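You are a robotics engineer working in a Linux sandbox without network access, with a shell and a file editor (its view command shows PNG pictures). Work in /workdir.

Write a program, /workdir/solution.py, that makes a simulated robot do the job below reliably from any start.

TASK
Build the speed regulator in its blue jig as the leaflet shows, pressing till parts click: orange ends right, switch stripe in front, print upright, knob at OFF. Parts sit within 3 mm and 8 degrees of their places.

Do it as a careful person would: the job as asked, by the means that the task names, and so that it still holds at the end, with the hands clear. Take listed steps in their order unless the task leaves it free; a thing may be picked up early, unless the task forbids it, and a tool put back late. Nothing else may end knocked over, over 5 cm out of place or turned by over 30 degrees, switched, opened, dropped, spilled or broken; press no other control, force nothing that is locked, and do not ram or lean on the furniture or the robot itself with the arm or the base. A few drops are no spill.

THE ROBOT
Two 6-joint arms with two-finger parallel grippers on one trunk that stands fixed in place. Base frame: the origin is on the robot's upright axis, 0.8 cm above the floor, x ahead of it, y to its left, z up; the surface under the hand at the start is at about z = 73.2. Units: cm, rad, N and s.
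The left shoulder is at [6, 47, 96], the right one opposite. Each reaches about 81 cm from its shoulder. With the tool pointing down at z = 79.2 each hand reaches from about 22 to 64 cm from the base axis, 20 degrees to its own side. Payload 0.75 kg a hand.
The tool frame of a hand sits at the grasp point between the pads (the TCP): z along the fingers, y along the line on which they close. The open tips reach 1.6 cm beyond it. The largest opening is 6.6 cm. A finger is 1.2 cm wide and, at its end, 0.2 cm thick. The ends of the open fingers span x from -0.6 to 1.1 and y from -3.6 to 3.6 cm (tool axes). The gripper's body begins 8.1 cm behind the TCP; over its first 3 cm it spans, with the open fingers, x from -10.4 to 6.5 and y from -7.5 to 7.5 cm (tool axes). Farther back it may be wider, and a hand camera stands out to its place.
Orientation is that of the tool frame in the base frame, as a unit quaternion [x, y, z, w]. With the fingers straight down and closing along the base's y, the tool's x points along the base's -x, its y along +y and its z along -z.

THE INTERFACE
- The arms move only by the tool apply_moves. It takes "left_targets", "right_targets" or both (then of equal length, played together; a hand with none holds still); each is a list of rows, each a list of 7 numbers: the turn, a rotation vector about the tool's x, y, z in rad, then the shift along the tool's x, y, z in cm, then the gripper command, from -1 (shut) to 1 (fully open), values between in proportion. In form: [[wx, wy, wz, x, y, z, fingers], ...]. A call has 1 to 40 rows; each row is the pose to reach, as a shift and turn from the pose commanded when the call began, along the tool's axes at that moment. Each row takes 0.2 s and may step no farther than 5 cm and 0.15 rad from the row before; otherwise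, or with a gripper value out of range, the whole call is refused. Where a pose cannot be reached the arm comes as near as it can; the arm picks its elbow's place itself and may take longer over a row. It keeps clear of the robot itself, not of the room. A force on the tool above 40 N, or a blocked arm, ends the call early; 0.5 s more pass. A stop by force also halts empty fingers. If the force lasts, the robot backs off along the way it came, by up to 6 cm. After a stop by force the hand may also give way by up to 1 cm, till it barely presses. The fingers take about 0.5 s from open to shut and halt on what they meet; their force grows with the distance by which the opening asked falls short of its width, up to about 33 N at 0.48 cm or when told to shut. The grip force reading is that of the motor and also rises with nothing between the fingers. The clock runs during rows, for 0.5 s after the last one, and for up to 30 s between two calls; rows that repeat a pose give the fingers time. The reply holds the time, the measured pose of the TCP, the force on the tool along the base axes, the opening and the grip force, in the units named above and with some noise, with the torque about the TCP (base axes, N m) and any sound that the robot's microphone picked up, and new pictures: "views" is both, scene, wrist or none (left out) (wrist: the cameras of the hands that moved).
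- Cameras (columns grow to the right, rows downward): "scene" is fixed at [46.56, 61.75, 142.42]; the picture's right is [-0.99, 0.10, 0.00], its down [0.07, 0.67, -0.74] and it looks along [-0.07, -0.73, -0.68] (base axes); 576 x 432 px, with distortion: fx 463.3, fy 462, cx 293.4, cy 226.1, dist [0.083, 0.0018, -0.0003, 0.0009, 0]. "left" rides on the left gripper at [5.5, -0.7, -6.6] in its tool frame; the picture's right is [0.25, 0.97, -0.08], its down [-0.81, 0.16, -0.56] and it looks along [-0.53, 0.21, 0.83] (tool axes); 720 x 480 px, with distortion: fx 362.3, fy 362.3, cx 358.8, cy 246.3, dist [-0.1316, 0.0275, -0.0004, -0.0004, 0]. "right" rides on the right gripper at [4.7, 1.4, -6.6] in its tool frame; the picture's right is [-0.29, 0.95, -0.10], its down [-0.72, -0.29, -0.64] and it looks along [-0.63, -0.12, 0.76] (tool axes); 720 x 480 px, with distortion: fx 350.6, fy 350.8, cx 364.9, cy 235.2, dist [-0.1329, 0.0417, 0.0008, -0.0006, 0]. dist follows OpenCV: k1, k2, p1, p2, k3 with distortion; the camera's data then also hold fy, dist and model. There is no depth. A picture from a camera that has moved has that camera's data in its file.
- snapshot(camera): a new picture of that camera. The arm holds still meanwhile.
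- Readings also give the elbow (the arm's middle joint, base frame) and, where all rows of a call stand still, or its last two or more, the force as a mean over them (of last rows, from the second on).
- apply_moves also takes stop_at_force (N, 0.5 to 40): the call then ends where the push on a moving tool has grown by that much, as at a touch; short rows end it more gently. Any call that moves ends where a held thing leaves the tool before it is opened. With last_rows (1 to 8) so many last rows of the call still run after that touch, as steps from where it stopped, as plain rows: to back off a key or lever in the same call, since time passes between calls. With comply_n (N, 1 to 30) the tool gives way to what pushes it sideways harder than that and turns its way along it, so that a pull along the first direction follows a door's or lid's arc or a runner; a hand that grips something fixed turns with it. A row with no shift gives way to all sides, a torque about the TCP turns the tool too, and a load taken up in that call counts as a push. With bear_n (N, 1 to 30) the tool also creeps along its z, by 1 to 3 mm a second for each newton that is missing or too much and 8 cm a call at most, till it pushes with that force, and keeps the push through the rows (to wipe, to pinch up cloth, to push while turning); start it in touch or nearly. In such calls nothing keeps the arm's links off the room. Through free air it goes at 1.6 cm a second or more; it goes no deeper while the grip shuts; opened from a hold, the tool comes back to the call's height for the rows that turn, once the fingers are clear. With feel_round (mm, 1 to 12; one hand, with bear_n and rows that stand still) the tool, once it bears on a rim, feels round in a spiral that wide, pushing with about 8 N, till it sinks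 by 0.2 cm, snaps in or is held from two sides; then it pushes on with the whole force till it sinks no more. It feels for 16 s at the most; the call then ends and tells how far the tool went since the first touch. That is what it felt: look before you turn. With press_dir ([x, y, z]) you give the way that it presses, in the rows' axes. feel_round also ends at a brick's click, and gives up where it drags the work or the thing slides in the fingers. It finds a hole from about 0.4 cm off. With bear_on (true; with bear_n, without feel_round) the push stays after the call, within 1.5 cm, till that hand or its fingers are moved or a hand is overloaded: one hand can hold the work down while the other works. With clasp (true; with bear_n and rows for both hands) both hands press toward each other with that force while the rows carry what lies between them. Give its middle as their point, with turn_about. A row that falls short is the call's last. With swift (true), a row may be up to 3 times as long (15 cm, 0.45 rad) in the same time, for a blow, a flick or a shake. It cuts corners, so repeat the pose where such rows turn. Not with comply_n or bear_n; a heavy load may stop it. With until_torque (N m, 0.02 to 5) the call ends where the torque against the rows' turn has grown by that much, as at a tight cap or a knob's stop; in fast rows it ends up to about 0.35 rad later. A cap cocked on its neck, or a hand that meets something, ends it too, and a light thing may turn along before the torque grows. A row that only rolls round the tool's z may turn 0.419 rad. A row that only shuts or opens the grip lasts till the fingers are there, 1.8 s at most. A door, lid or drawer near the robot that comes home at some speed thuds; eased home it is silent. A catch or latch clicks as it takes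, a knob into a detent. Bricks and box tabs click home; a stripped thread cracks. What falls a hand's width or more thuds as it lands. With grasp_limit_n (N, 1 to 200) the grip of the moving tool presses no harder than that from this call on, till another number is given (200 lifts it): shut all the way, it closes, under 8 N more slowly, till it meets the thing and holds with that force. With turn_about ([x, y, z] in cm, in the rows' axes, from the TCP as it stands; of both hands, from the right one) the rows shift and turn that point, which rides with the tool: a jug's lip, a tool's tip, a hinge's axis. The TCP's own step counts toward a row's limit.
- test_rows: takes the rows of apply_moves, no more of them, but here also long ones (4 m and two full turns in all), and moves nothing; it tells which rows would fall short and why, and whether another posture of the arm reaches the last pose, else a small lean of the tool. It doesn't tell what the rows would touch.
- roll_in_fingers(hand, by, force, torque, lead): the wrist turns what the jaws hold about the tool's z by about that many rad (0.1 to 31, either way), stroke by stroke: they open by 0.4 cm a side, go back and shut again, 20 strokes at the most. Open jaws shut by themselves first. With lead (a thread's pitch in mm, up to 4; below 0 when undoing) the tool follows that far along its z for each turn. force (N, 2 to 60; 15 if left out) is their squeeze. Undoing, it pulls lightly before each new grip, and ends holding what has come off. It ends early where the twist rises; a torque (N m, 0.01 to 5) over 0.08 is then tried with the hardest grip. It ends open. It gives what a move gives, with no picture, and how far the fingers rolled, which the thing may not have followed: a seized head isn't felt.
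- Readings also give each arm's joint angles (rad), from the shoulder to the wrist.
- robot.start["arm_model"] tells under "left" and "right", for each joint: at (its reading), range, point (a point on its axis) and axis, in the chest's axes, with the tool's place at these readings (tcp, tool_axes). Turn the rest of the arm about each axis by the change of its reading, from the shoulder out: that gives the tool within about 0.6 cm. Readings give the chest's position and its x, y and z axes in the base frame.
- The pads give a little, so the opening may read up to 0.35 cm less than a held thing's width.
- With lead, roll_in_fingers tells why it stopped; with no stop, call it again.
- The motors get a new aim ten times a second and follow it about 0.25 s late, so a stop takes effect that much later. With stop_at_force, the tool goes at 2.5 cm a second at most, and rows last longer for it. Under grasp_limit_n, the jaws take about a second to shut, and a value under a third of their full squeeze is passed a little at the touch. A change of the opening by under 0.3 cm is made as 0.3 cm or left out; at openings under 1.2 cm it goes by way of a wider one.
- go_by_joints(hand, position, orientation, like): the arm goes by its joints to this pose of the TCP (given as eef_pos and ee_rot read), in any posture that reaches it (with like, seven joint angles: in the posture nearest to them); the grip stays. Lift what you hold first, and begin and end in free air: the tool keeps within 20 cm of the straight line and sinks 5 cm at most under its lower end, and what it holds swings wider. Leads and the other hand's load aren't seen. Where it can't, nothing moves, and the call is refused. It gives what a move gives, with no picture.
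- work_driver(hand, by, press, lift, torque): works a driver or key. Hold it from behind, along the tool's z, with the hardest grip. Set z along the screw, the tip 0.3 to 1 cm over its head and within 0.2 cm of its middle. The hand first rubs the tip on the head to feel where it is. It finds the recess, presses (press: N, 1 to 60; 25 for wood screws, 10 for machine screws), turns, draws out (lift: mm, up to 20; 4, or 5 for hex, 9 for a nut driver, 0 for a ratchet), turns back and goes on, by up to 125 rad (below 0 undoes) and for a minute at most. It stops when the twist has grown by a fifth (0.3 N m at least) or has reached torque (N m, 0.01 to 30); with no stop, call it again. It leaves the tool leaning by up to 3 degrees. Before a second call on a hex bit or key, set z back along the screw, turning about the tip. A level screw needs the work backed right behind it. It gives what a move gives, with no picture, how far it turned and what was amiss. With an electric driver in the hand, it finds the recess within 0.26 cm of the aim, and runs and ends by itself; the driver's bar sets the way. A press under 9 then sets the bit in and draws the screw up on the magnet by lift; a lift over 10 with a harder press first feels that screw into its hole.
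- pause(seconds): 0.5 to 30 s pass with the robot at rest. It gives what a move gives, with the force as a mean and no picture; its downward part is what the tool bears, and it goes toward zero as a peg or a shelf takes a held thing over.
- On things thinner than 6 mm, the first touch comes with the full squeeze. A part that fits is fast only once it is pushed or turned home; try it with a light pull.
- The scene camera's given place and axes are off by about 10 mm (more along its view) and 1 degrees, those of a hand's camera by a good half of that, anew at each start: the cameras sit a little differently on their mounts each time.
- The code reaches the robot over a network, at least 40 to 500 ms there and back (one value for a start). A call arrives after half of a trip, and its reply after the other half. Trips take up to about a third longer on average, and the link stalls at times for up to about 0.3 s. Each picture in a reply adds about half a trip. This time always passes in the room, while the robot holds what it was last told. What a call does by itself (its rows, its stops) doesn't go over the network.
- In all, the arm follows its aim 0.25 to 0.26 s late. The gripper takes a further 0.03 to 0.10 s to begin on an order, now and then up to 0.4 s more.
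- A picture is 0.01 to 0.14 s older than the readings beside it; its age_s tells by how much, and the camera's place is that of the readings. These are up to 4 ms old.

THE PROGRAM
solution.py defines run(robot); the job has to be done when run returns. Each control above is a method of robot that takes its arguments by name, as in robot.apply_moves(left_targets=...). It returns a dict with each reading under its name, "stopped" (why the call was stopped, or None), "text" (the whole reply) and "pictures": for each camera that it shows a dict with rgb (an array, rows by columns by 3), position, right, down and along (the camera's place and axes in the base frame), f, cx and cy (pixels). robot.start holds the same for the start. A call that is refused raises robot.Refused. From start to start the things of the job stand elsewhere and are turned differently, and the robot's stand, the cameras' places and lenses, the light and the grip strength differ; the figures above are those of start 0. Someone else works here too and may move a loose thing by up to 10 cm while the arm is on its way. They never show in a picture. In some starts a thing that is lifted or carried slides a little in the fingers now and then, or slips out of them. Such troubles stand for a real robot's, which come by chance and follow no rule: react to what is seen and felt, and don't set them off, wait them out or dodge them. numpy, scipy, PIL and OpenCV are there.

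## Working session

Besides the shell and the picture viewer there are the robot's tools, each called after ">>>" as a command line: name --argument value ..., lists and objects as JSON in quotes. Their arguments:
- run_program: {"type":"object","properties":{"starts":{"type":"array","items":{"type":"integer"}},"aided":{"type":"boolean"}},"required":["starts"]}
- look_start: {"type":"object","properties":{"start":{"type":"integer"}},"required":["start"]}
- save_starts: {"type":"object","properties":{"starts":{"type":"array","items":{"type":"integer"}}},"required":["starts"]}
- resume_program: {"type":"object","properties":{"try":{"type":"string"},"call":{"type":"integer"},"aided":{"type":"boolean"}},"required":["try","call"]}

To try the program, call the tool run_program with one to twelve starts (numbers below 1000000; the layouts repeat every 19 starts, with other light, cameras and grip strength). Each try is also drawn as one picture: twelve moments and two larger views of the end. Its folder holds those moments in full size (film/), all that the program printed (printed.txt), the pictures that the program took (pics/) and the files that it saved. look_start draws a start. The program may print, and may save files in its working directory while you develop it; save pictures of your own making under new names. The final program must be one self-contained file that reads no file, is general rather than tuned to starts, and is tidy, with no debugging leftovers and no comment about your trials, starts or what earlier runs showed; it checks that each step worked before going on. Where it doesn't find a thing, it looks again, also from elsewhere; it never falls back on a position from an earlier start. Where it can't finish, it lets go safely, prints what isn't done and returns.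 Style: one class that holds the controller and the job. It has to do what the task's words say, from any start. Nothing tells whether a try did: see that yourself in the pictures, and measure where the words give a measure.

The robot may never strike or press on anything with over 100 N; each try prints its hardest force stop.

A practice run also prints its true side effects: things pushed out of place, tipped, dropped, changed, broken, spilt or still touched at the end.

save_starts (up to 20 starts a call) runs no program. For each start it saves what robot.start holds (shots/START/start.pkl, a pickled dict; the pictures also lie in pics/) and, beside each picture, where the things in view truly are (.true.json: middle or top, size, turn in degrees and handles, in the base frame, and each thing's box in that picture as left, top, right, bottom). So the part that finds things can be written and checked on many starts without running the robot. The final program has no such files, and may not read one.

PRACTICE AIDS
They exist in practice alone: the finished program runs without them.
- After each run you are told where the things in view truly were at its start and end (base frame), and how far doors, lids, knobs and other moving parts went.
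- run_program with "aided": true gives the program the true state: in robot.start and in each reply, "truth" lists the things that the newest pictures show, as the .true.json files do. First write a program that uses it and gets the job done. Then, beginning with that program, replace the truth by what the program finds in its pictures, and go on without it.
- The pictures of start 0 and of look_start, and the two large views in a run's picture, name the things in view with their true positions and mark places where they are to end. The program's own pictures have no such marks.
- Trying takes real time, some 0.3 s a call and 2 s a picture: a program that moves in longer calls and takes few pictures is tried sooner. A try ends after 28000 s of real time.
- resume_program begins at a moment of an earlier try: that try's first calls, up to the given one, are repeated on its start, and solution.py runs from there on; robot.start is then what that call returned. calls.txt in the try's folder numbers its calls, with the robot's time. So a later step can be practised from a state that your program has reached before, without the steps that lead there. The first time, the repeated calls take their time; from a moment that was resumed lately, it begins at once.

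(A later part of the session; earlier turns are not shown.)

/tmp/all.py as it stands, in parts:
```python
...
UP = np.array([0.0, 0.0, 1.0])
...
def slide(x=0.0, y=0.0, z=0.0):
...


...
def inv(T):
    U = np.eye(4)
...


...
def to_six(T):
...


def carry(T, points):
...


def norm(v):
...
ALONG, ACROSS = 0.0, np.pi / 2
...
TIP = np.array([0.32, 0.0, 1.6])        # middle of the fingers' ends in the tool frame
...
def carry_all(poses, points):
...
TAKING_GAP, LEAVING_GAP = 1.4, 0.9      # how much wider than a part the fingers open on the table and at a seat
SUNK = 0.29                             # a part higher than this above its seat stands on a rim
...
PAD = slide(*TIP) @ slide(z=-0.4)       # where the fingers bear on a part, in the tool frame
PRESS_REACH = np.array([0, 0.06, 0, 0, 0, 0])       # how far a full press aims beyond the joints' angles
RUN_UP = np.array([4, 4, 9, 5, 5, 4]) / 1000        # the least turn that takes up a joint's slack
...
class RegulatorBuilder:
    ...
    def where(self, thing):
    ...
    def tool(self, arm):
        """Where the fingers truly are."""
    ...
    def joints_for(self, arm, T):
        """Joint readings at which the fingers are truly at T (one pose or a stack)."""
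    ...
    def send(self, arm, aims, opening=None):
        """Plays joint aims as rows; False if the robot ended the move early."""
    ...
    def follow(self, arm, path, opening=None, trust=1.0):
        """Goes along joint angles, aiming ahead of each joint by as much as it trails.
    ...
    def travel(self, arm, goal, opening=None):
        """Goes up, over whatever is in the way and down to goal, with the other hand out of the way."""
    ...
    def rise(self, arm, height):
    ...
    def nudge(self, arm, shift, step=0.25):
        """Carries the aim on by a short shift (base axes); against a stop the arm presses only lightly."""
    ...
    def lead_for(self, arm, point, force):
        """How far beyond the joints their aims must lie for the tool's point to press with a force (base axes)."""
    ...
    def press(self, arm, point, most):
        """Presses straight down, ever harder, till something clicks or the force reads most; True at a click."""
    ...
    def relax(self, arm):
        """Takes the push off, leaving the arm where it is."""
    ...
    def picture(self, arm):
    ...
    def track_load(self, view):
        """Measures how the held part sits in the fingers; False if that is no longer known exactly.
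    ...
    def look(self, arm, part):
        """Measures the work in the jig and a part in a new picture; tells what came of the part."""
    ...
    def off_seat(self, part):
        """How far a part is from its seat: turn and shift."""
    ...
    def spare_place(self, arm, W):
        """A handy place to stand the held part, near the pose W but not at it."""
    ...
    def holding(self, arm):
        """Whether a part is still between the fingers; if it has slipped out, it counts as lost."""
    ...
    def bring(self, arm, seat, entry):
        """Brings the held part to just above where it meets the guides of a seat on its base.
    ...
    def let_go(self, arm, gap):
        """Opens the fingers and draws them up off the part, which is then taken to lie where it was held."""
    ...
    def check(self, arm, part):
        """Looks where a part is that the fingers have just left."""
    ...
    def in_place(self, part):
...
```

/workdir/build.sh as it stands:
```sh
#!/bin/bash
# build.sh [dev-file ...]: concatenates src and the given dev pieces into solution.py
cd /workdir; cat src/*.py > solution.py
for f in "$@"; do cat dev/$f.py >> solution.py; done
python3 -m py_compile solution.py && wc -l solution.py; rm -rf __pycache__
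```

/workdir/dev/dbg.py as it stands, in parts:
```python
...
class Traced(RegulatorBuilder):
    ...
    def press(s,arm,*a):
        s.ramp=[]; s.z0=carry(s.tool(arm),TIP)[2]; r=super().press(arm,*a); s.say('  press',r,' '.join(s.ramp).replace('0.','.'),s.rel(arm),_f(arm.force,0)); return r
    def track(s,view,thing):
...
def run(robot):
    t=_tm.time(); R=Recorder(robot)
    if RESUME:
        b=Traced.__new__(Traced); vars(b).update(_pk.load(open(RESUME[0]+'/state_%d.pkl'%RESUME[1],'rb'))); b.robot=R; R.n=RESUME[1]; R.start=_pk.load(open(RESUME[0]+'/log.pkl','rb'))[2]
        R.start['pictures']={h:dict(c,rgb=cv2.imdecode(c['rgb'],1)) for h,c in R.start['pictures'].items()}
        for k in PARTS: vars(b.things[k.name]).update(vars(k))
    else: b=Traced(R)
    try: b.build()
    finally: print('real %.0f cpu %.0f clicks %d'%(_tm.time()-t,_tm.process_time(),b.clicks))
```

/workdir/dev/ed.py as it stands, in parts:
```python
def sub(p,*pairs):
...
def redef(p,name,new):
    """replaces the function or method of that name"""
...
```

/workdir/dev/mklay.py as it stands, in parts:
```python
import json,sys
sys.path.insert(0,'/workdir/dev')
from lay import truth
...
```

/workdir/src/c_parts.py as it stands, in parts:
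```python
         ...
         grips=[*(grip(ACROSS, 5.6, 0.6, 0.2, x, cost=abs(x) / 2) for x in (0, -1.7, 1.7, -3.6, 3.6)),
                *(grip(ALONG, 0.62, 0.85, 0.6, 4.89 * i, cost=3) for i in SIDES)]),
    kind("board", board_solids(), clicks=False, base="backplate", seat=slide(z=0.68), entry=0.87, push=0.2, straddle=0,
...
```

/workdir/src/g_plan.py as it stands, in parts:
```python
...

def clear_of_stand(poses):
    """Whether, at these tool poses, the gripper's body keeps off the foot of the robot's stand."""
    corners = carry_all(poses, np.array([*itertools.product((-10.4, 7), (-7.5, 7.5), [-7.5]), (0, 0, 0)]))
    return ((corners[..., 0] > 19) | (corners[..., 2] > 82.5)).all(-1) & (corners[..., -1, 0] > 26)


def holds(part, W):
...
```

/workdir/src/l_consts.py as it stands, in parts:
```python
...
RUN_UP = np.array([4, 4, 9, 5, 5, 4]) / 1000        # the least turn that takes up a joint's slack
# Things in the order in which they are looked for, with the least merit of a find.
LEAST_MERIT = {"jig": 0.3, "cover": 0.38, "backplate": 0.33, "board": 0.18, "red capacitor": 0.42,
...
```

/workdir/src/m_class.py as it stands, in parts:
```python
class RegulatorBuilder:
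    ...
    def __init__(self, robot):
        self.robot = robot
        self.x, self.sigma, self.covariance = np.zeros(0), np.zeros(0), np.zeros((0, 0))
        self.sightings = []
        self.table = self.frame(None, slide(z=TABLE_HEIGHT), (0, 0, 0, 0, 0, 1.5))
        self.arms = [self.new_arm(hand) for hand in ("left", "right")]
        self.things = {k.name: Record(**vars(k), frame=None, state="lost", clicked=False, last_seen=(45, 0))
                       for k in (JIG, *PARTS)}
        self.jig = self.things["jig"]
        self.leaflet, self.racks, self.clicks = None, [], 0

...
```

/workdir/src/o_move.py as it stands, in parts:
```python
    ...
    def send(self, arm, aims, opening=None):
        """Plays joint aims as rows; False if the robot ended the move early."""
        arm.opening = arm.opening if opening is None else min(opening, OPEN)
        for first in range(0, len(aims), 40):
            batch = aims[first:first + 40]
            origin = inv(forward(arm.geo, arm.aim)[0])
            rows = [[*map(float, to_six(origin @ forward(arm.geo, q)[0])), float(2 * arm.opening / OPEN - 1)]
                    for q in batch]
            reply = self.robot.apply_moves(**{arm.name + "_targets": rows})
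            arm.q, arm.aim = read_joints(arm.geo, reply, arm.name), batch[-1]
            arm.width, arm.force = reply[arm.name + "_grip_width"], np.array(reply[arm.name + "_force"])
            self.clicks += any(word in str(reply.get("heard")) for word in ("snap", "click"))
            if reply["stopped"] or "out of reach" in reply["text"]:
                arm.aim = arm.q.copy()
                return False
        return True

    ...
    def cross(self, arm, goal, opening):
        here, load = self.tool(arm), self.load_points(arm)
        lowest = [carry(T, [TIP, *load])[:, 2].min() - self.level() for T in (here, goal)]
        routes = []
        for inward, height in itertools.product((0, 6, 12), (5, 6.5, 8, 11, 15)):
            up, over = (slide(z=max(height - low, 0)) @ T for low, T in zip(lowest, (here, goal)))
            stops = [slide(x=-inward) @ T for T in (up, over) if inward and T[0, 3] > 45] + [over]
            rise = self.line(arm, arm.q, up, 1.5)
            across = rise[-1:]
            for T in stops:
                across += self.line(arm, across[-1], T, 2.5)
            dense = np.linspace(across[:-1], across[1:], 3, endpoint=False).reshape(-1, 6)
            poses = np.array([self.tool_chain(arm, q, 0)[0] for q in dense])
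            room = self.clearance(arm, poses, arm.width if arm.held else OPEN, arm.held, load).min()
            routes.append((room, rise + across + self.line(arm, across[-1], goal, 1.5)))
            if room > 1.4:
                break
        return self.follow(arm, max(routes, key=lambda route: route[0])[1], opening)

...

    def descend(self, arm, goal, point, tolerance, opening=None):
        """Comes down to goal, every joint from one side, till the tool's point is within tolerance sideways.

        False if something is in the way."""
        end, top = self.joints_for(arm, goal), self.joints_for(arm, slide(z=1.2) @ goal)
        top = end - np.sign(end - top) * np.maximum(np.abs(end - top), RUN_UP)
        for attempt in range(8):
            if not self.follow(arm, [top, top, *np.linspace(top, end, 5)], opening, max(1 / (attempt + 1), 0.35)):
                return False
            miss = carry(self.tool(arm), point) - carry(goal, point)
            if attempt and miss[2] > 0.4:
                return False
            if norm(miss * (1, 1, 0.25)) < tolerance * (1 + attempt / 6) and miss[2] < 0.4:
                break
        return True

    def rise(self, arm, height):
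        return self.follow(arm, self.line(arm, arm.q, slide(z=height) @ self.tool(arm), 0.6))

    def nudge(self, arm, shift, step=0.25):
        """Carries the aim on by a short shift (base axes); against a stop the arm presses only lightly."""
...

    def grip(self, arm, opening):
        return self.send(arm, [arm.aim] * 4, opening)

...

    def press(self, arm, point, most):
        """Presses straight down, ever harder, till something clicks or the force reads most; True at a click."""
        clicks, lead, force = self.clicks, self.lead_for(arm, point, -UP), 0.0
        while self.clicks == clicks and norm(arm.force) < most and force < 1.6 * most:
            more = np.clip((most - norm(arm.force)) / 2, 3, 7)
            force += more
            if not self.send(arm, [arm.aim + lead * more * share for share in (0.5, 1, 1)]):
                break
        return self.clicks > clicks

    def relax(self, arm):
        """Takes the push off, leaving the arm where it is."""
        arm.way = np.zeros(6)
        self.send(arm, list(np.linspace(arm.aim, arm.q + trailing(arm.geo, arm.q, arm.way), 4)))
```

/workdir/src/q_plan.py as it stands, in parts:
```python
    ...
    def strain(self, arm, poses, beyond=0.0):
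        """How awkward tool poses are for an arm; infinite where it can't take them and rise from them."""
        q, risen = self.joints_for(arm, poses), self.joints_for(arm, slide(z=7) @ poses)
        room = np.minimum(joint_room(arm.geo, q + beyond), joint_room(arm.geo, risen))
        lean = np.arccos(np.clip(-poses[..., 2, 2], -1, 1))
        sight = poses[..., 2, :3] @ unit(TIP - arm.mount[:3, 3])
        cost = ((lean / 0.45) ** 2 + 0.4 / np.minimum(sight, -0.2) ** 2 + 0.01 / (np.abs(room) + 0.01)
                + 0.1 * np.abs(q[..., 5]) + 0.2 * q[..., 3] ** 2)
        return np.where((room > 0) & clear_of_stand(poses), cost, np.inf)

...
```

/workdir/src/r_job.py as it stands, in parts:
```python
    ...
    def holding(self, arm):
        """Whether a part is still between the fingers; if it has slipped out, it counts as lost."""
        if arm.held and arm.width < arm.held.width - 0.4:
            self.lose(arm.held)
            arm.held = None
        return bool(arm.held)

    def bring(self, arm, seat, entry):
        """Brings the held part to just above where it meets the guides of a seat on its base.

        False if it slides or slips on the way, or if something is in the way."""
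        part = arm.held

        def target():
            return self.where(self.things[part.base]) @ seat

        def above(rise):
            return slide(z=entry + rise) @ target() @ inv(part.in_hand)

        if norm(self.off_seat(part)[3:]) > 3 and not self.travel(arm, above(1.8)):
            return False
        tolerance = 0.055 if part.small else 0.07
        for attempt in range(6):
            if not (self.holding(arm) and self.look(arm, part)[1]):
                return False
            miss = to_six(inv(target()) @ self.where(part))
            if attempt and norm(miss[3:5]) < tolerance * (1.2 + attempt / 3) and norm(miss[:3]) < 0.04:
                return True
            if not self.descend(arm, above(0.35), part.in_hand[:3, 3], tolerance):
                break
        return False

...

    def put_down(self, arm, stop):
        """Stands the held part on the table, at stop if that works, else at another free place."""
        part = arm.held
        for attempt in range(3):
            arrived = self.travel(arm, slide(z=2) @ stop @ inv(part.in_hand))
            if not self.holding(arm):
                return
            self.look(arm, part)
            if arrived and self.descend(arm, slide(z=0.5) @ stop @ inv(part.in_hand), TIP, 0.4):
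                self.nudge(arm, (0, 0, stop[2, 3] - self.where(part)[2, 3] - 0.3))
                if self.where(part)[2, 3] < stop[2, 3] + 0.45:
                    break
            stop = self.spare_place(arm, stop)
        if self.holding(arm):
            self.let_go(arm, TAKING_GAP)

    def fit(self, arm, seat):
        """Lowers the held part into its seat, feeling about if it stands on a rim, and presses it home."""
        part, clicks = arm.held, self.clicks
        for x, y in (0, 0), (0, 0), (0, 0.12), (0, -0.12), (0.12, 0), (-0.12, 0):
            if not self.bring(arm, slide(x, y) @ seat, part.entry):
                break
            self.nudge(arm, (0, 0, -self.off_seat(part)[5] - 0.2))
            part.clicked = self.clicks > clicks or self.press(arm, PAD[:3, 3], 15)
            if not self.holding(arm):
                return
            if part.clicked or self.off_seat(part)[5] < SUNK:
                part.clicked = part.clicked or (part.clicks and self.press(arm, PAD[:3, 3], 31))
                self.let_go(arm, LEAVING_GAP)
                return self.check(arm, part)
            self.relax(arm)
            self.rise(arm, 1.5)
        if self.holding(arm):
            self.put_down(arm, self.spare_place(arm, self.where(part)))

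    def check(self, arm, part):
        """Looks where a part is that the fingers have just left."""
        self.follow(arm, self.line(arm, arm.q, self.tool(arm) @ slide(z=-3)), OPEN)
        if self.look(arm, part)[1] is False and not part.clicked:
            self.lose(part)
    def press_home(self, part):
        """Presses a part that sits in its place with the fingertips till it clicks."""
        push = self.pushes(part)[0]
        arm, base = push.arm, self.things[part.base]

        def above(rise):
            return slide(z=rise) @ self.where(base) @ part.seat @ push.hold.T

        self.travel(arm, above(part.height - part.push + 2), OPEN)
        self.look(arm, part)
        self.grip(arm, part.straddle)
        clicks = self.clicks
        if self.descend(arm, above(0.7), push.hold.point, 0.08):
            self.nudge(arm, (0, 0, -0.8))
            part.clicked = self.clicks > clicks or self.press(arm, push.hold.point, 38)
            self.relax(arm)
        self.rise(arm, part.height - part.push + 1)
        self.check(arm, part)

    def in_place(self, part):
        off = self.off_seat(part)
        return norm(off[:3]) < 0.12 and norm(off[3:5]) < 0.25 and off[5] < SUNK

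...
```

```bash
cd /workdir && cat > /tmp/e.py <<'EOF'
import sys; sys.path.append('/workdir/dev')
from ed import *
redef('g_plan','clear_of_stand','''
def clear_of_stand(poses):
    """Whether, at these tool poses, the gripper's body keeps off the foot of the robot's stand."""
    body = carry_all(poses, np.array([(-10.4, 0, -8), (5, 0, -7.5)]))
    return ((body[..., 0] > 22.7) | (body[..., 2] > 85)).all(-1) & (poses[..., 0, 3] > 26.5)
''')
sub('c_parts','grip(ALONG, 0.62, 0.85, 0.6,','grip(ALONG, 0.62, 0.85, 0.52,')
sub('o_move','arm.way = np.zeros(6)\n','arm.way = arm.way * (PRESS_REACH == 0)\n','(5, 6.5, 8, 11, 15)','(3.5, 5, 6.5, 8, 11, 15)')
redef('o_move','descend','''
    def descend(self, arm, goal, point, tolerance, opening=None):
        """Comes down to goal, every joint from one side, till the tool's point is within tolerance sideways.

        False if something is in the way."""
        end, top = self.joints_for(arm, goal), self.joints_for(arm, slide(z=1.2) @ goal)
        top = end - np.sign(end - top) * np.maximum(np.abs(end - top), RUN_UP)
        deeper = 0.0
        for attempt in range(8):
            trust = max(1 / (attempt + 1.6), 0.3)
            if not self.follow(arm, [top, top, *np.linspace(top, end, 5)], opening, trust):
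                return False
            miss = carry(self.tool(arm), point) - carry(goal, point)
            if attempt and miss[2] > 0.25 and miss[2] + deeper > 0.6:
                return False
            if norm(miss * (1, 1, 0.25)) < tolerance * (1 + attempt / 6) and miss[2] < 0.4:
                break
            deeper += trust * miss[2]
        return True
''')
sub('o_move','''    def grip(self, arm, opening):''','''    def lower(self, arm, depth):
        """Sinks by depth in short stages, ending at the first one that the tool doesn't follow."""
        stages = int(depth / 0.5) + 1
        for _ in range(stages):
            before = carry(self.tool(arm), TIP)[2]
            if not self.nudge(arm, -UP * depth / stages) or before - carry(self.tool(arm), TIP)[2] < 0.45 * depth / stages:
                break

    def grip(self, arm, opening):''')
sub('r_job','arm.width < arm.held.width - 0.4','arm.width < 0.08')
redef('r_job','put_down','''
    def put_down(self, arm, stop):
        """Stands the held part on the table, at stop if that works, else at another free place."""
        part = arm.held

        def above(rise):
            return slide(z=rise) @ stop @ inv(part.in_hand)

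        for attempt in range(3):
            arrived = self.travel(arm, above(2))
            for _ in range(4):
                if not self.holding(arm):
                    return
                self.look(arm, part)
                miss = to_six(inv(stop) @ self.where(part))
                if not arrived or (miss[5] < 1 and norm(miss[:2]) < 0.1):
                    break
                arrived = self.descend(arm, above(0.5), TIP, 0.4)
            if arrived:
                self.lower(arm, self.where(part)[2, 3] - stop[2, 3] + 0.3)
                if self.where(part)[2, 3] < stop[2, 3] + 0.45:
                    break
            stop = self.spare_place(arm, stop)
        if self.holding(arm):
            self.let_go(arm, TAKING_GAP)
''')
EOF
python3 /tmp/e.py; grep -v '\.track\|\.find' runs/021_start27/trace.txt | sed -n '1,75p' | cut -c1-170
```

```text
22   marks knob 0.99 turned
22   marks switch 0.76 turned
22 survey level 74.64 jig [-.0 -.0 -98.0][54.44 -4.43 74.64] leaflet [71.01 -21.75 -1.47]
22 PLAN backplate [-.0 .0 -104.1][65.34 15.20 1.23] left cost 8.3 w 0.6 lean 20 stop [.0 .0 -90.0][32.91 7.50 74.64]
25   track backpl True 0.84 0.72 1.00 [.2 -.0 -.2][.01 .01 -.02]
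27   track backpl True 0.81 0.83 0.74 [.2 -.0 -.1][.05 .02 -.01]
30   descend x3  [.13 -.06 .26]
31     nudge tipz 2.04 [-.18 .10 -.62] F [-7 3 3] w 1.99
32     grip tipz 2.10  F [-2 1 2] w 0.53
33   load 0.81 [.0 -.3 .1][-.00 -.01 -.02] -> [.0 -.2 .0][-.00 -.01 -.01] 
36   load 0.82 [-.0 -.5 .2][.01 .01 .01] -> [-.0 -.4 .2][.01 .01 .02] 
37   descend x1  [-.02 .02 .04]
38     nudge z 0.57 [-.01 -.00 -.00] F [2 -1 1] w 0.53
40   load 0.74 [.1 -.2 .1][.01 .01 .01] -> [.1 -.2 .1][.00 .01 .01] 
41   descend x1  [.08 -.08 .04]
42     nudge z 0.54 [.05 .01 -.02] F [-0 4 19] w 0.16
43   DROPPED backplate
45  find backplate True ('[-.0 .0 30.0][32.69 17.79 -.00]', 1)
45 PLAN backplate [-.0 .0 30.0][32.69 17.79 -.00] left cost 5.9 w 5.6 lean 4 stop [.0 .0 -60.0][32.91 7.50 74.58]
47   track backpl True 0.82 0.88 1.00 [-.0 .3 .0][.00 -.00 .02]
49   track backpl True 0.78 0.89 1.00 [-.2 .1 .1][.01 .00 .01]
50   descend x1  [.07 -.01 .06]
51     nudge tipz 0.20 [-.09 .07 -.50] F [1 0 2] w 6.55
52     grip tipz 0.19  F [0 0 1] w 5.5
53   load 0.74 [-.1 .1 -.2][-.02 -.01 .02] -> [-.1 .1 -.2][-.01 -.00 .00] 
56   load 0.73 [-.1 -.0 -.0][-.01 -.00 .02] -> [-.1 -.0 -.0][-.00 -.00 .01] 
57   descend x1  [.10 -.06 .06]
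58     nudge z 0.01 [.01 -.02 -.55] F [-0 -0 6] w 5.5
60     grip z 0.04  F [-1 1 -2] w 6.6
61 PLAN backplate [-.2 -.0 -59.9][33.02 7.42 .01] right cost 3.4 w 5.6 lean 24 seat
64   track backpl True 0.71 0.90 1.00 [-.1 .2 .1][-.13 .02 .04]
66   track backpl True 0.73 0.90 1.00 [.2 .2 .1][.01 -.00 .03]
67   descend x1  [-.07 .11 .03]
68     nudge tipz 0.47 [.21 .27 -.36] F [1 1 2] w 6.6
69     grip tipz 0.47  F [0 -0 0] w 5.5
70   load 0.70 [-.3 .1 -.1][-.00 -.01 .07] -> [-.3 .1 -.1][.00 -.01 .02] 
71    !! stopped in row 4 (right hand): the held thing left the tool; the commanded pose is now the measured one {} w 0.0
71   DROPPED backplate
74  find backplate True ('[.0 .0 -59.8][33.21 7.47 -.00]', 1)
74 PLAN backplate [.0 .0 -59.8][33.21 7.47 -.00] right cost 3.4 w 5.6 lean 24 seat
77   track backpl True 0.69 0.90 1.00 [-.0 .1 .1][-.06 .01 .02]
79   track backpl True 0.74 0.90 1.00 [.1 .0 .1][.01 .03 .02]
82   descend x3  [.03 .03 -.05]
83     nudge tipz 0.52 [.06 -.03 -.23] F [-4 -6 2] w 6.57
84     grip tipz 0.52  F [-4 -6 1] w 5.5
85   load 0.69 [.2 -.0 .2][.05 -.00 .04] -> [.2 -.0 .2][.05 -.00 .01] 
88   load 0.70 [.0 .1 .0][.00 -.00 .03] -> [.0 .0 .0][.00 -.00 .01] 
90   descend x2 BLOCKED [.23 .14 .44]
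93   load 0.70 [.0 .1 -.0][.00 .00 .02] -> [.0 .1 -.0][.00 -.00 .01] 
95   descend x2 BLOCKED [.38 -.20 .45]
98   load 0.72 [-.3 -9.3 -.3][-.05 -.00 -.25] -> [-.3 -9.3 -.3][-.05 -.00 -.23] 
99   descend x1  [.03 .11 -.02]
100     nudge z -0.02 [.01 .17 -.50] F [-1 -4 5] w 5.47
102     grip z -0.08  F [2 1 -0] w 6.58
103 PLAN backplate [.1 .2 -89.9][37.95 7.78 -.02] right cost 3.5 w 5.6 lean 24 seat
105   track jig None 0.43 0.75 0.04 [.3 -.1 .1][.02 -.06 -.01]
105   track backpl True 0.72 0.91 1.00 [.2 -.2 -.1][-.06 -.01 .01]
107   track backpl True 0.74 0.89 1.00 [.2 -.0 -.0][.01 .03 .00]
110   descend x3  [-.15 -.04 -.02]
111     nudge tipz 0.34 [-.05 -.03 -.45] F [-3 -6 2] w 6.58
112     grip tipz 0.34  F [-3 -5 1] w 5.5
113   load 0.70 [.4 -.1 -.3][.01 .00 .02] -> [.3 -.1 -.3][.01 .00 .01] 
116   load 0.68 [.1 .1 -.0][-.00 .00 .02] -> [.1 .1 -.0][.00 -.00 .01] 
122   descend x6  [.08 .05 -.09]
123   load 0.67 [.0 -.0 .0][-.00 .00 .01] -> [-.0 -.0 .0][-.00 -.00 .00] 
124     nudge [-.0 -.1 -.0][-.01 .04 .08] [-.05 -.04 -.88] F [0 -0 2] w 5.5
127   press False 11/-.05 15/-.04 16/-.04 [.1 -.0 .1][-.01 .06 .05] [-4 -3 15]
129     grip [.0 -.1 .2][-.02 .04 .03]  F [-4 -2 -1] w 6.51
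132   track backpl True 0.63 0.88 1.00 [.3 .6 .1][-.05 -.05 -.03]
132  CHECK backplate None False [.4 .5 .2][-.05 .02 .02]
132 PLAN board [-.0 -.0 -120.4][47.64 19.79 .00] left cost 4.7 w 2.2 lean 4 stop [.0 .0 -60.0][31.94 5.00 74.57]
135   track board True 0.77 0.60 0.96 [.1 .0 .1][.03 -.00 .01]
137   track board True 0.76 0.74 0.78 [.3 .1 .1][.02 -.00 -.03]
139   descend x2  [-.07 .08 -.02]
140     nudge tipz 0.65 [-.04 -.07 -.36] F [2 0 2] w 3.6
```

```bash
cd /workdir && cat > /tmp/e.py <<'EOF'
import sys; sys.path.append('/workdir/dev')
from ed import *
redef('r_job','fit','''
    def fit(self, arm, seat):
        """Lowers the held part into its seat, feeling about if it stands on a rim, and presses it home."""
        part, clicks = arm.held, self.clicks
        for attempt, (x, y) in enumerate(FEELING):
            if not self.bring(arm, slide(x, y) @ seat):
                break
            self.lower(arm, self.off_seat(part)[5] + 0.2)
            if self.clicks == clicks and norm(self.off_seat(part)[3:5]) < 0.2 and (attempt or not part.small):
                self.press(arm, PAD[:3, 3], 15)
            if not self.holding(arm):
                return
            if self.clicks == clicks and self.off_seat(part)[5] < SUNK and part.clicks and self.look(arm, part)[1]:
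                self.press(arm, PAD[:3, 3], 31)
            part.clicked = self.clicks > clicks
            if part.clicked or self.in_place(part):
                self.let_go(arm, LEAVING_GAP)
                return self.check(arm, part)
            self.relax(arm)
            self.rise(arm, 1.5)
        if self.holding(arm):
            self.put_down(arm, self.spare_place(arm, self.where(part)))
''')
sub('r_job','def bring(self, arm, seat, entry):','def bring(self, arm, seat):','slide(z=entry + rise)','slide(z=part.entry + rise)')
sub('l_consts','# Things in the order','FEELING = [(0, 0)] * 3 + [(0, 0.12), (0, -0.12), (0.12, 0), (-0.12, 0)]      # where a part is offered to its seat\n# Things in the order')
EOF
python3 /tmp/e.py; for r in 19 26 27; do echo == $r; grep -B1 ' press' runs/021_start$r/trace.txt | grep -v '!!\|^--' | cut -c1-150; done
```

```text
== 19
61     nudge [.1 .0 .1][.03 .01 -.03] [-.03 -.05 -1.18] F [-0 1 2] w 5.51
63   press False 12/-.01 18/-.02 [-.0 -.1 -.1][.07 .03 -.05] [1 -0 18]
96     nudge [-.1 .6 -.2][-.02 .03 .01] [.05 -.00 -1.57] F [-3 -2 4] w 2.09
98   press False 14/-.02 17/-.01 [.0 .5 -.0][-.05 .09 -.00] [-1 0 16]
122   press True 14/-.15 [.0 .6 .1][-.10 -.02 -.09] [2 -1 13]
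165   press True 10/-.00 12/-.08 [.1 -.0 -.1][.05 -.02 -.05] [-3 3 11]
208   press True 13/-.02 12/-.03 15/-.04 16/-.08 [.4 -.2 -.1][.10 .08 -.05] [-1 2 16]
258   press True 10/.00 10/-.11 [-.2 -.0 -.2][.06 -.01 -.04] [-5 3 9]
283     nudge [.4 -.3 .1][.05 .06 .20] [.03 -.09 -.74] F [1 -0 8] w 5.47
285   press False 12/-.02 16/-.06 [.1 -.5 -.1][.10 .07 .14] [-4 3 16]
287   press True 16/.01 22/-.09 [.1 -.1 -.0][.08 .02 .05] [-4 2 21]
318   press True 8/-.93 10/-1.11 10/-1.22 12/-1.28 [.1 .2 .1][-.01 .13 -.14] [-0 2 12]
== 26
57     nudge [.2 .0 .3][-.02 .05 .00] [.05 .04 -1.06] F [2 1 4] w 5.51
59   press False 14/-.03 16/-.04 [.3 .2 .3][-.04 .06 -.04] [2 -1 16]
98     nudge [.4 .6 -.2][-.28 .27 .77] [.25 .20 -.49] F [0 -0 10] w 2.08
101   press False 13/-.05 13/-.05 17/-.06 [.7 .9 -.2][-.31 .27 .73] [-1 -2 17]
110     nudge [.4 .2 -.0][-.06 .03 -.01] [.02 .02 -1.23] F [1 1 2] w 2.08
111   press False 16/-.08 [.6 .2 -.1][-.06 .09 -.08] [5 3 15]
137   press True 12/-.15 [-.0 .1 .2][-.08 .03 -.04] [-4 -5 10]
170   press True 13/-.03 13/-.04 15/-.13 [.1 .3 .2][-.05 .05 -.04] [2 0 15]
205     nudge [.3 .1 -.2][-.06 .01 .11] [.02 .03 -.56] F [-4 -4 6] w 1.89
207   press False 14/-.03 16/-.03 [.5 .2 -.2][-.08 .06 .08] [3 0 16]
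208   press True 19/-.11 [.2 -.0 -.3][-.03 -.00 -.03] [-5 -4 18]
231   press True 12/.01 17/-.16 [.3 .1 .0][.00 .01 -.07] [6 3 16]
252   press True 13/-.05 [.1 .2 .1][-.05 .05 .14] [4 2 12]
278   press True 13/-.02 11/-.01 17/-.13 [.0 .2 .2][-.12 .01 -.02] [4 3 16]
== 27
124     nudge [-.0 -.1 -.0][-.01 .04 .08] [-.05 -.04 -.88] F [0 -0 2] w 5.5
127   press False 11/-.05 15/-.04 16/-.04 [.1 -.0 .1][-.01 .06 .05] [-4 -3 15]
168     nudge [-.3 -.3 .3][-.07 -.06 .55] [-.03 .05 -.73] F [-5 -6 8] w 2.08
171   press False 6/-.57 13/-.60 16/-.59 [-.3 -.3 .2][.03 .12 -.04] [-5 -5 14]
198   press True 10/-.14 [-.4 -.1 .1][.06 -.09 .04] [-3 -2 9]
221   press True 10/-.02 14/-.14 [-.1 .2 .1][-.05 .02 -.08] [-2 -3 14]
246   press True 8/.00 9/.00 14/-.13 [-.2 -.3 .0][.12 -.10 .00] [-3 -2 13]
267     nudge [-.0 .1 -.2][-.05 .10 .08] [.11 .02 -.67] F [-0 -0 2] w 1.88
269   press False 14/-.03 16/-.02 [-.0 .4 -.2][-.05 .13 .06] [-0 -2 16]
271   press True 21/-.00 23/-.09 [-.1 .2 -.2][.01 .08 -.03] [-0 0 23]
293     nudge [.2 .7 .1][-.06 .10 .21] [.03 .07 -.74] F [2 1 8] w 5.47
296   press False 14/-.00 15/-.04 16/-.02 [.2 .8 .1][-.08 .13 .19] [-6 -4 14]
297   press True 19/-.08 [.1 .6 -.0][-.03 .09 .10] [-5 -2 18]
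318     nudge [.3 .3 -.1][-.08 .10 .11] [.12 .06 -1.42] F [-1 0 3] w 2.67
321   press False 13/-.04 14/-.04 18/-.03 [.1 .5 -.1][-.08 .13 .08] [4 3 18]
322   press True 19/-.11 [.0 .3 -.1][-.02 .09 -.03] [-1 -1 19]
```

```bash
cd /workdir && cat > /tmp/e.py <<'EOF'
import sys; sys.path.append('/workdir/dev')
from ed import *
redef('r_job','fit','''
    def fit(self, arm, seat):
        """Lowers the held part into its seat, feeling about if it stands on a rim, and presses it home."""
        part, self.clicked = arm.held, False
        for attempt, (x, y) in enumerate(FEELING):
            if not self.bring(arm, slide(x, y) @ seat):
                break
            self.lower(arm, self.off_seat(part)[5] + 0.2)
            if not self.holding(arm):
                return
            if part.name != "knob" or self.track_load(self.picture(arm)):
                if norm(self.off_seat(part)[3:5]) < 0.2 and (attempt or not part.small):
                    self.press(arm, PAD[:3, 3], 15)
                if part.clicks and self.off_seat(part)[5] < SUNK:
                    self.press(arm, PAD[:3, 3], 31)
            part.clicked = self.clicked
            if part.clicked or self.in_place(part):
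                self.let_go(arm, LEAVING_GAP)
                return self.check(arm, part)
            self.relax(arm)
            self.rise(arm, 1.5)
        if self.holding(arm):
            self.put_down(arm, self.spare_place(arm, self.where(part)))
''')
sub('r_job','''        clicks = self.clicks
        if self.descend(arm, above(0.7), push.hold.point, 0.08):
            self.nudge(arm, (0, 0, -0.8))
            part.clicked = self.clicks > clicks or self.press(arm, push.hold.point, 38)
            self.relax(arm)
''','''        self.clicked = False
        if self.descend(arm, above(0.7), push.hold.point, 0.08):
            self.lower(arm, 0.8)
            self.press(arm, push.hold.point, 38)
            self.relax(arm)
        part.clicked = self.clicked
''','return norm(off[:3]) < 0.12 and','return norm(off[:2]) < 0.12 and abs(off[2]) < 0.08 and')
redef('o_move','press','''
    def press(self, arm, point, most):
        """Presses straight down, ever harder, till something has clicked or the force reads most."""
        lead, force = self.lead_for(arm, point, -UP), 0.0
        while not self.clicked and norm(arm.force) < most and force < 1.6 * most:
            more = np.clip((most - norm(arm.force)) / 2, 3, 7)
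            force += more
            if not self.send(arm, [arm.aim + lead * more * share for share in (0.5, 1, 1)]):
                break
''')
sub('o_move','self.clicks += any(','self.clicked |= any(')
sub('m_class','self.leaflet, self.racks, self.clicks = None, [], 0','self.leaflet, self.racks, self.clicked = None, [], False')
sub('dev/dbg',"s.say('  press',r,","s.say('  press',s.clicked,","_tm.process_time(),b.clicks)","_tm.process_time(),sum(t.clicked for t in b.things.values()))")
EOF
python3 /tmp/e.py; ./build.sh rec dbg
```

```text
1766 solution.py
```

>>> run_program --starts '[4,6,13,18]' --aided true

```text
start 4: the program ran to its end; ended at 850 s after 432 calls; force stops 0; side effects: none; picture: runs/023_start4/film.png
truly, at the start (base frame, cm): regulator backplate middle [39.7, 19.0, 74.0], turned -60.0 degrees; circuit board middle [60.2, 22.8, 75.3], turned -91.0 degrees; yellow capacitor middle [48.3, -8.5, 73.9], turned -125.0 degrees; red capacitor middle [65.8, -16.6, 74.0], turned 84.0 degrees; blue capacitor middle [32.6, -11.8, 74.1], turned -120.0 degrees; rotary switch middle [51.6, -26.7, 75.2], turned -100.0 degrees; regulator cover middle [55.4, -12.5, 74.4], turned -96.0 degrees; regulator knob middle [40.6, -11.4, 74.0], turned -65.0 degrees
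truly, at the end (base frame, cm): regulator backplate middle [52.7, 3.0, 75.0], turned -91.0 degrees; regulator cover middle [52.7, 3.0, 76.5], turned -91.0 degrees; regulator knob middle [52.7, 3.1, 78.7], turned -92.0 degrees
real 644 cpu 72 clicks 6

start 6: the program ran to its end; ended at 871 s after 447 calls; force stops 0; side effects: none; picture: runs/023_start6/film.png
truly, at the start (base frame, cm): regulator backplate middle [41.3, 25.7, 75.2], turned -63.0 degrees; circuit board middle [60.7, 21.1, 76.5], turned -100.0 degrees; yellow capacitor middle [40.0, -10.9, 75.1], turned 58.0 degrees; red capacitor middle [43.1, -15.9, 75.2], turned 122.0 degrees; blue capacitor middle [35.9, -9.5, 75.3], turned -119.0 degrees; rotary switch middle [43.2, -28.0, 76.4], turned -69.0 degrees; regulator cover middle [54.0, -15.3, 75.6], turned -74.0 degrees; regulator knob middle [66.8, -30.7, 75.2], turned -97.0 degrees
truly, at the end (base frame, cm): regulator backplate middle [52.4, 2.5, 76.2], turned -93.0 degrees; regulator cover middle [52.4, 2.5, 77.7], turned -93.0 degrees; regulator knob middle [52.5, 2.4, 79.9], turned -95.0 degrees
real 686 cpu 78 clicks 6

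start 13: the program ran to its end; ended at 570 s after 294 calls; force stops 0; side effects: none; picture: runs/023_start13/film.png
truly, at the start (base frame, cm): regulator backplate middle [59.7, 22.8, 76.4], turned -85.0 degrees; circuit board middle [54.8, -21.4, 75.4], turned 101.0 degrees; yellow capacitor middle [35.8, -0.1, 75.3], turned -80.0 degrees; red capacitor middle [37.2, -24.1, 75.4], turned -124.0 degrees; blue capacitor middle [38.9, -6.9, 75.5], turned -130.0 degrees; rotary switch middle [47.6, -25.7, 76.5], turned -108.0 degrees; regulator cover middle [44.2, 22.4, 75.7], turned 82.0 degrees; regulator knob middle [42.3, -30.3, 75.4], turned -115.0 degrees
truly, at the end (base frame, cm): regulator backplate middle [51.6, 1.5, 76.3], turned -96.0 degrees; rotary switch middle [51.6, 1.5, 78.4], turned -96.0 degrees; regulator cover middle [51.6, 1.5, 77.8], turned -96.0 degrees
real 482 cpu 52 clicks 6

start 18: the program crashed; ended at 496 s after 147 calls; force stops 0; side effects: none; picture: runs/023_start18/film.png
truly, at the start (base frame, cm): regulator backplate middle [58.3, 27.1, 75.4], turned 102.0 degrees; circuit board middle [63.2, -14.0, 74.3], turned -104.0 degrees; yellow capacitor middle [36.4, -1.2, 74.2], turned 116.0 degrees; red capacitor middle [44.9, -9.1, 74.3], turned 94.0 degrees; blue capacitor middle [51.5, -22.7, 74.4], turned -80.0 degrees; rotary switch middle [45.5, -25.1, 75.4], turned -102.0 degrees; regulator cover middle [41.1, 15.2, 74.6], turned 72.0 degrees; regulator knob middle [59.1, -25.0, 74.3], turned -113.0 degrees
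truly, at the end (base frame, cm): regulator backplate middle [52.6, 6.5, 75.2], turned -90.0 degrees; circuit board middle [26.0, -5.0, 74.3], turned -36.0 degrees; yellow capacitor middle [36.4, -1.2, 74.2], turned 116.0 degrees; red capacitor middle [44.9, -9.1, 74.3], turned 94.0 degrees; blue capacitor middle [51.5, -22.7, 74.4], turned -80.0 degrees; rotary switch middle [45.5, -25.1, 75.4], turned -102.0 degrees; regulator cover middle [41.1, 15.2, 74.6], turned 72.0 degrees; regulator knob middle [59.1, -25.0, 74.3], turned -113.0 degrees
real 331 cpu 50 clicks 0
Traceback (most recent call last):
  File "solution.py", line 1765, in run
    try: b.build()
         ~~~~~~~^^
  File "solution.py", line 1674, in build
    self.assemble(part)
    ~~~~~~~~~~~~~^^^^^^
  File "solution.py", line 1667, in assemble
    raise RuntimeError(f"the {part.name} does not go into its place")
RuntimeError: the board does not go into its place
```

```bash
cd /workdir; grep -v '\.track\|\.find' runs/023_start18/trace.txt | sed -n '22,120p' | cut -c1-170
```

```text
55   track board True 0.81 0.64 0.47 [-.0 -.1 .3][.00 .02 -.05]
57   track board True 0.82 0.72 0.50 [-.0 -.1 .2][.01 -.01 -.02]
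60   descend x3  [-.12 -.08 .00]
61     nudge tipz 0.60 [-.01 .04 -.57] F [-7 -3 0] w 3.6
62     grip tipz 0.65  F [-2 -1 1] w 2.08
63   load 0.77 [.1 .2 -.8][-.02 .05 -.05] -> [.1 .0 -.7][-.01 .05 -.01] 
66   load 0.74 [.1 -.6 .0][-.00 -.00 -.05] -> [.0 -.5 .0][-.00 -.00 -.04] 
67   descend x1  [-.00 .07 -.06]
68   load 0.73 [.1 -.2 .0][-.00 -.00 -.02] -> [.0 -.2 .0][.00 -.00 -.01] 
69     nudge z 0.16 [.01 .02 -.28] F [-3 -3 1] w 2.08
70     nudge z 0.01 [.06 .07 -.15] F [-3 -3 4] w 2.08
72     grip z 0.17  F [-2 -2 -0] w 3.58
73 PLAN board [-.1 -.2 -30.2][32.02 -7.32 .01] left cost 3.3 w 2.2 lean 20 seat
77   track board True 0.80 0.79 1.00 [-.3 -.1 .2][.08 .18 .14]
79   track board False 0.01 -0.92 1.00 [.1 -.1 .2][-.00 -.02 -.03]
79  find board True ('[-.0 -.0 -35.4][25.99 -4.80 .00]', 1)
79 PLAN board [-.0 -.0 -35.4][25.99 -4.80 .00] left cost 4.9 w 2.2 lean -24 seat
81   track board None 0.62 0.80 0.11 [.6 -.2 .2][.08 .03 .03]
81  find board False 
84  find board True ('[-.0 -.0 -35.7][25.99 -4.68 .00]', 1)
84 PLAN board [-.0 -.0 -35.7][25.99 -4.68 .00] left cost 4.9 w 2.2 lean -24 seat
87   track board None 0.62 0.81 0.12 [.4 -.1 .2][.09 -.08 .04]
87  find board False 
90  find board True ('[.0 -.0 -35.7][25.97 -4.70 -.00]', 1)
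90 PLAN board [.0 -.0 -35.7][25.97 -4.70 -.00] left cost 4.9 w 2.2 lean -24 seat
93   track board None 0.69 0.81 0.14 [.3 -.0 .3][.13 -.07 .04]
93  find board False 
96  find board True ('[-.0 -.0 -35.6][25.98 -4.70 .00]', 1)
96 PLAN board [-.0 -.0 -35.6][25.98 -4.70 .00] left cost 4.9 w 2.2 lean -24 seat
99   track board None 0.63 0.79 0.13 [.4 .0 .3][.09 -.05 .03]
99  find board False 
102  find board True ('[.0 -.0 -35.6][25.97 -4.67 .00]', 1)
102 PLAN board [.0 -.0 -35.6][25.97 -4.67 .00] left cost 4.9 w 2.2 lean -24 seat
105   track board None 0.67 0.79 0.14 [.3 .1 .2][.14 -.06 .07]
105  find board False 
108  find board True ('[.0 -.0 -35.7][25.99 -4.69 .00]', 1)
108 PLAN board [.0 -.0 -35.7][25.99 -4.69 .00] left cost 4.9 w 2.2 lean -24 seat
111   track board None 0.62 0.80 0.12 [.1 -.0 .2][.14 -.06 .07]
111  find board False 
114  find board True ('[.0 -.0 -35.7][25.99 -4.68 .00]', 1)
114 PLAN board [.0 -.0 -35.7][25.99 -4.68 .00] left cost 4.9 w 2.2 lean -24 seat
117   track board None 0.70 0.80 0.14 [.3 .1 .4][.13 -.02 .06]
117  find board False 
120  find board True ('[.0 -.0 -35.7][25.97 -4.68 .00]', 1)
120 PLAN board [.0 -.0 -35.7][25.97 -4.68 .00] left cost 4.9 w 2.2 lean -24 seat
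123   track board None 0.62 0.81 0.11 [-.1 -.1 .1][.17 -.03 .04]
123  find board False 
126  find board True ('[.0 -.0 -35.6][25.98 -4.67 .00]', 1)
126 PLAN board [.0 -.0 -35.6][25.98 -4.67 .00] left cost 4.9 w 2.2 lean -24 seat
129   track board None 0.64 0.81 0.11 [.4 .0 .2][.14 -.04 .05]
129  find board False 
132  find board True ('[.0 -.0 -35.6][25.98 -4.66 .00]', 1)
132 PLAN board [.0 -.0 -35.6][25.98 -4.66 .00] left cost 4.9 w 2.2 lean -24 seat
135   track board None 0.66 0.83 0.12 [.5 .1 .2][.16 -.01 .07]
135  find board False 
138  find board True ('[.0 -.0 -35.7][25.99 -4.66 .00]', 1)
138 PLAN board [.0 -.0 -35.7][25.99 -4.66 .00] left cost 4.9 w 2.2 lean -24 seat
141   track board None 0.66 0.77 0.14 [.1 .1 .1][.15 -.04 .07]
141  find board False 
144  find board True ('[.0 -.0 -35.6][25.98 -4.68 .00]', 1)
144 PLAN board [.0 -.0 -35.6][25.98 -4.68 .00] left cost 4.9 w 2.2 lean -24 seat
147   track board None 0.66 0.80 0.13 [.4 .1 .2][.13 .00 .06]
147  find board False 
```

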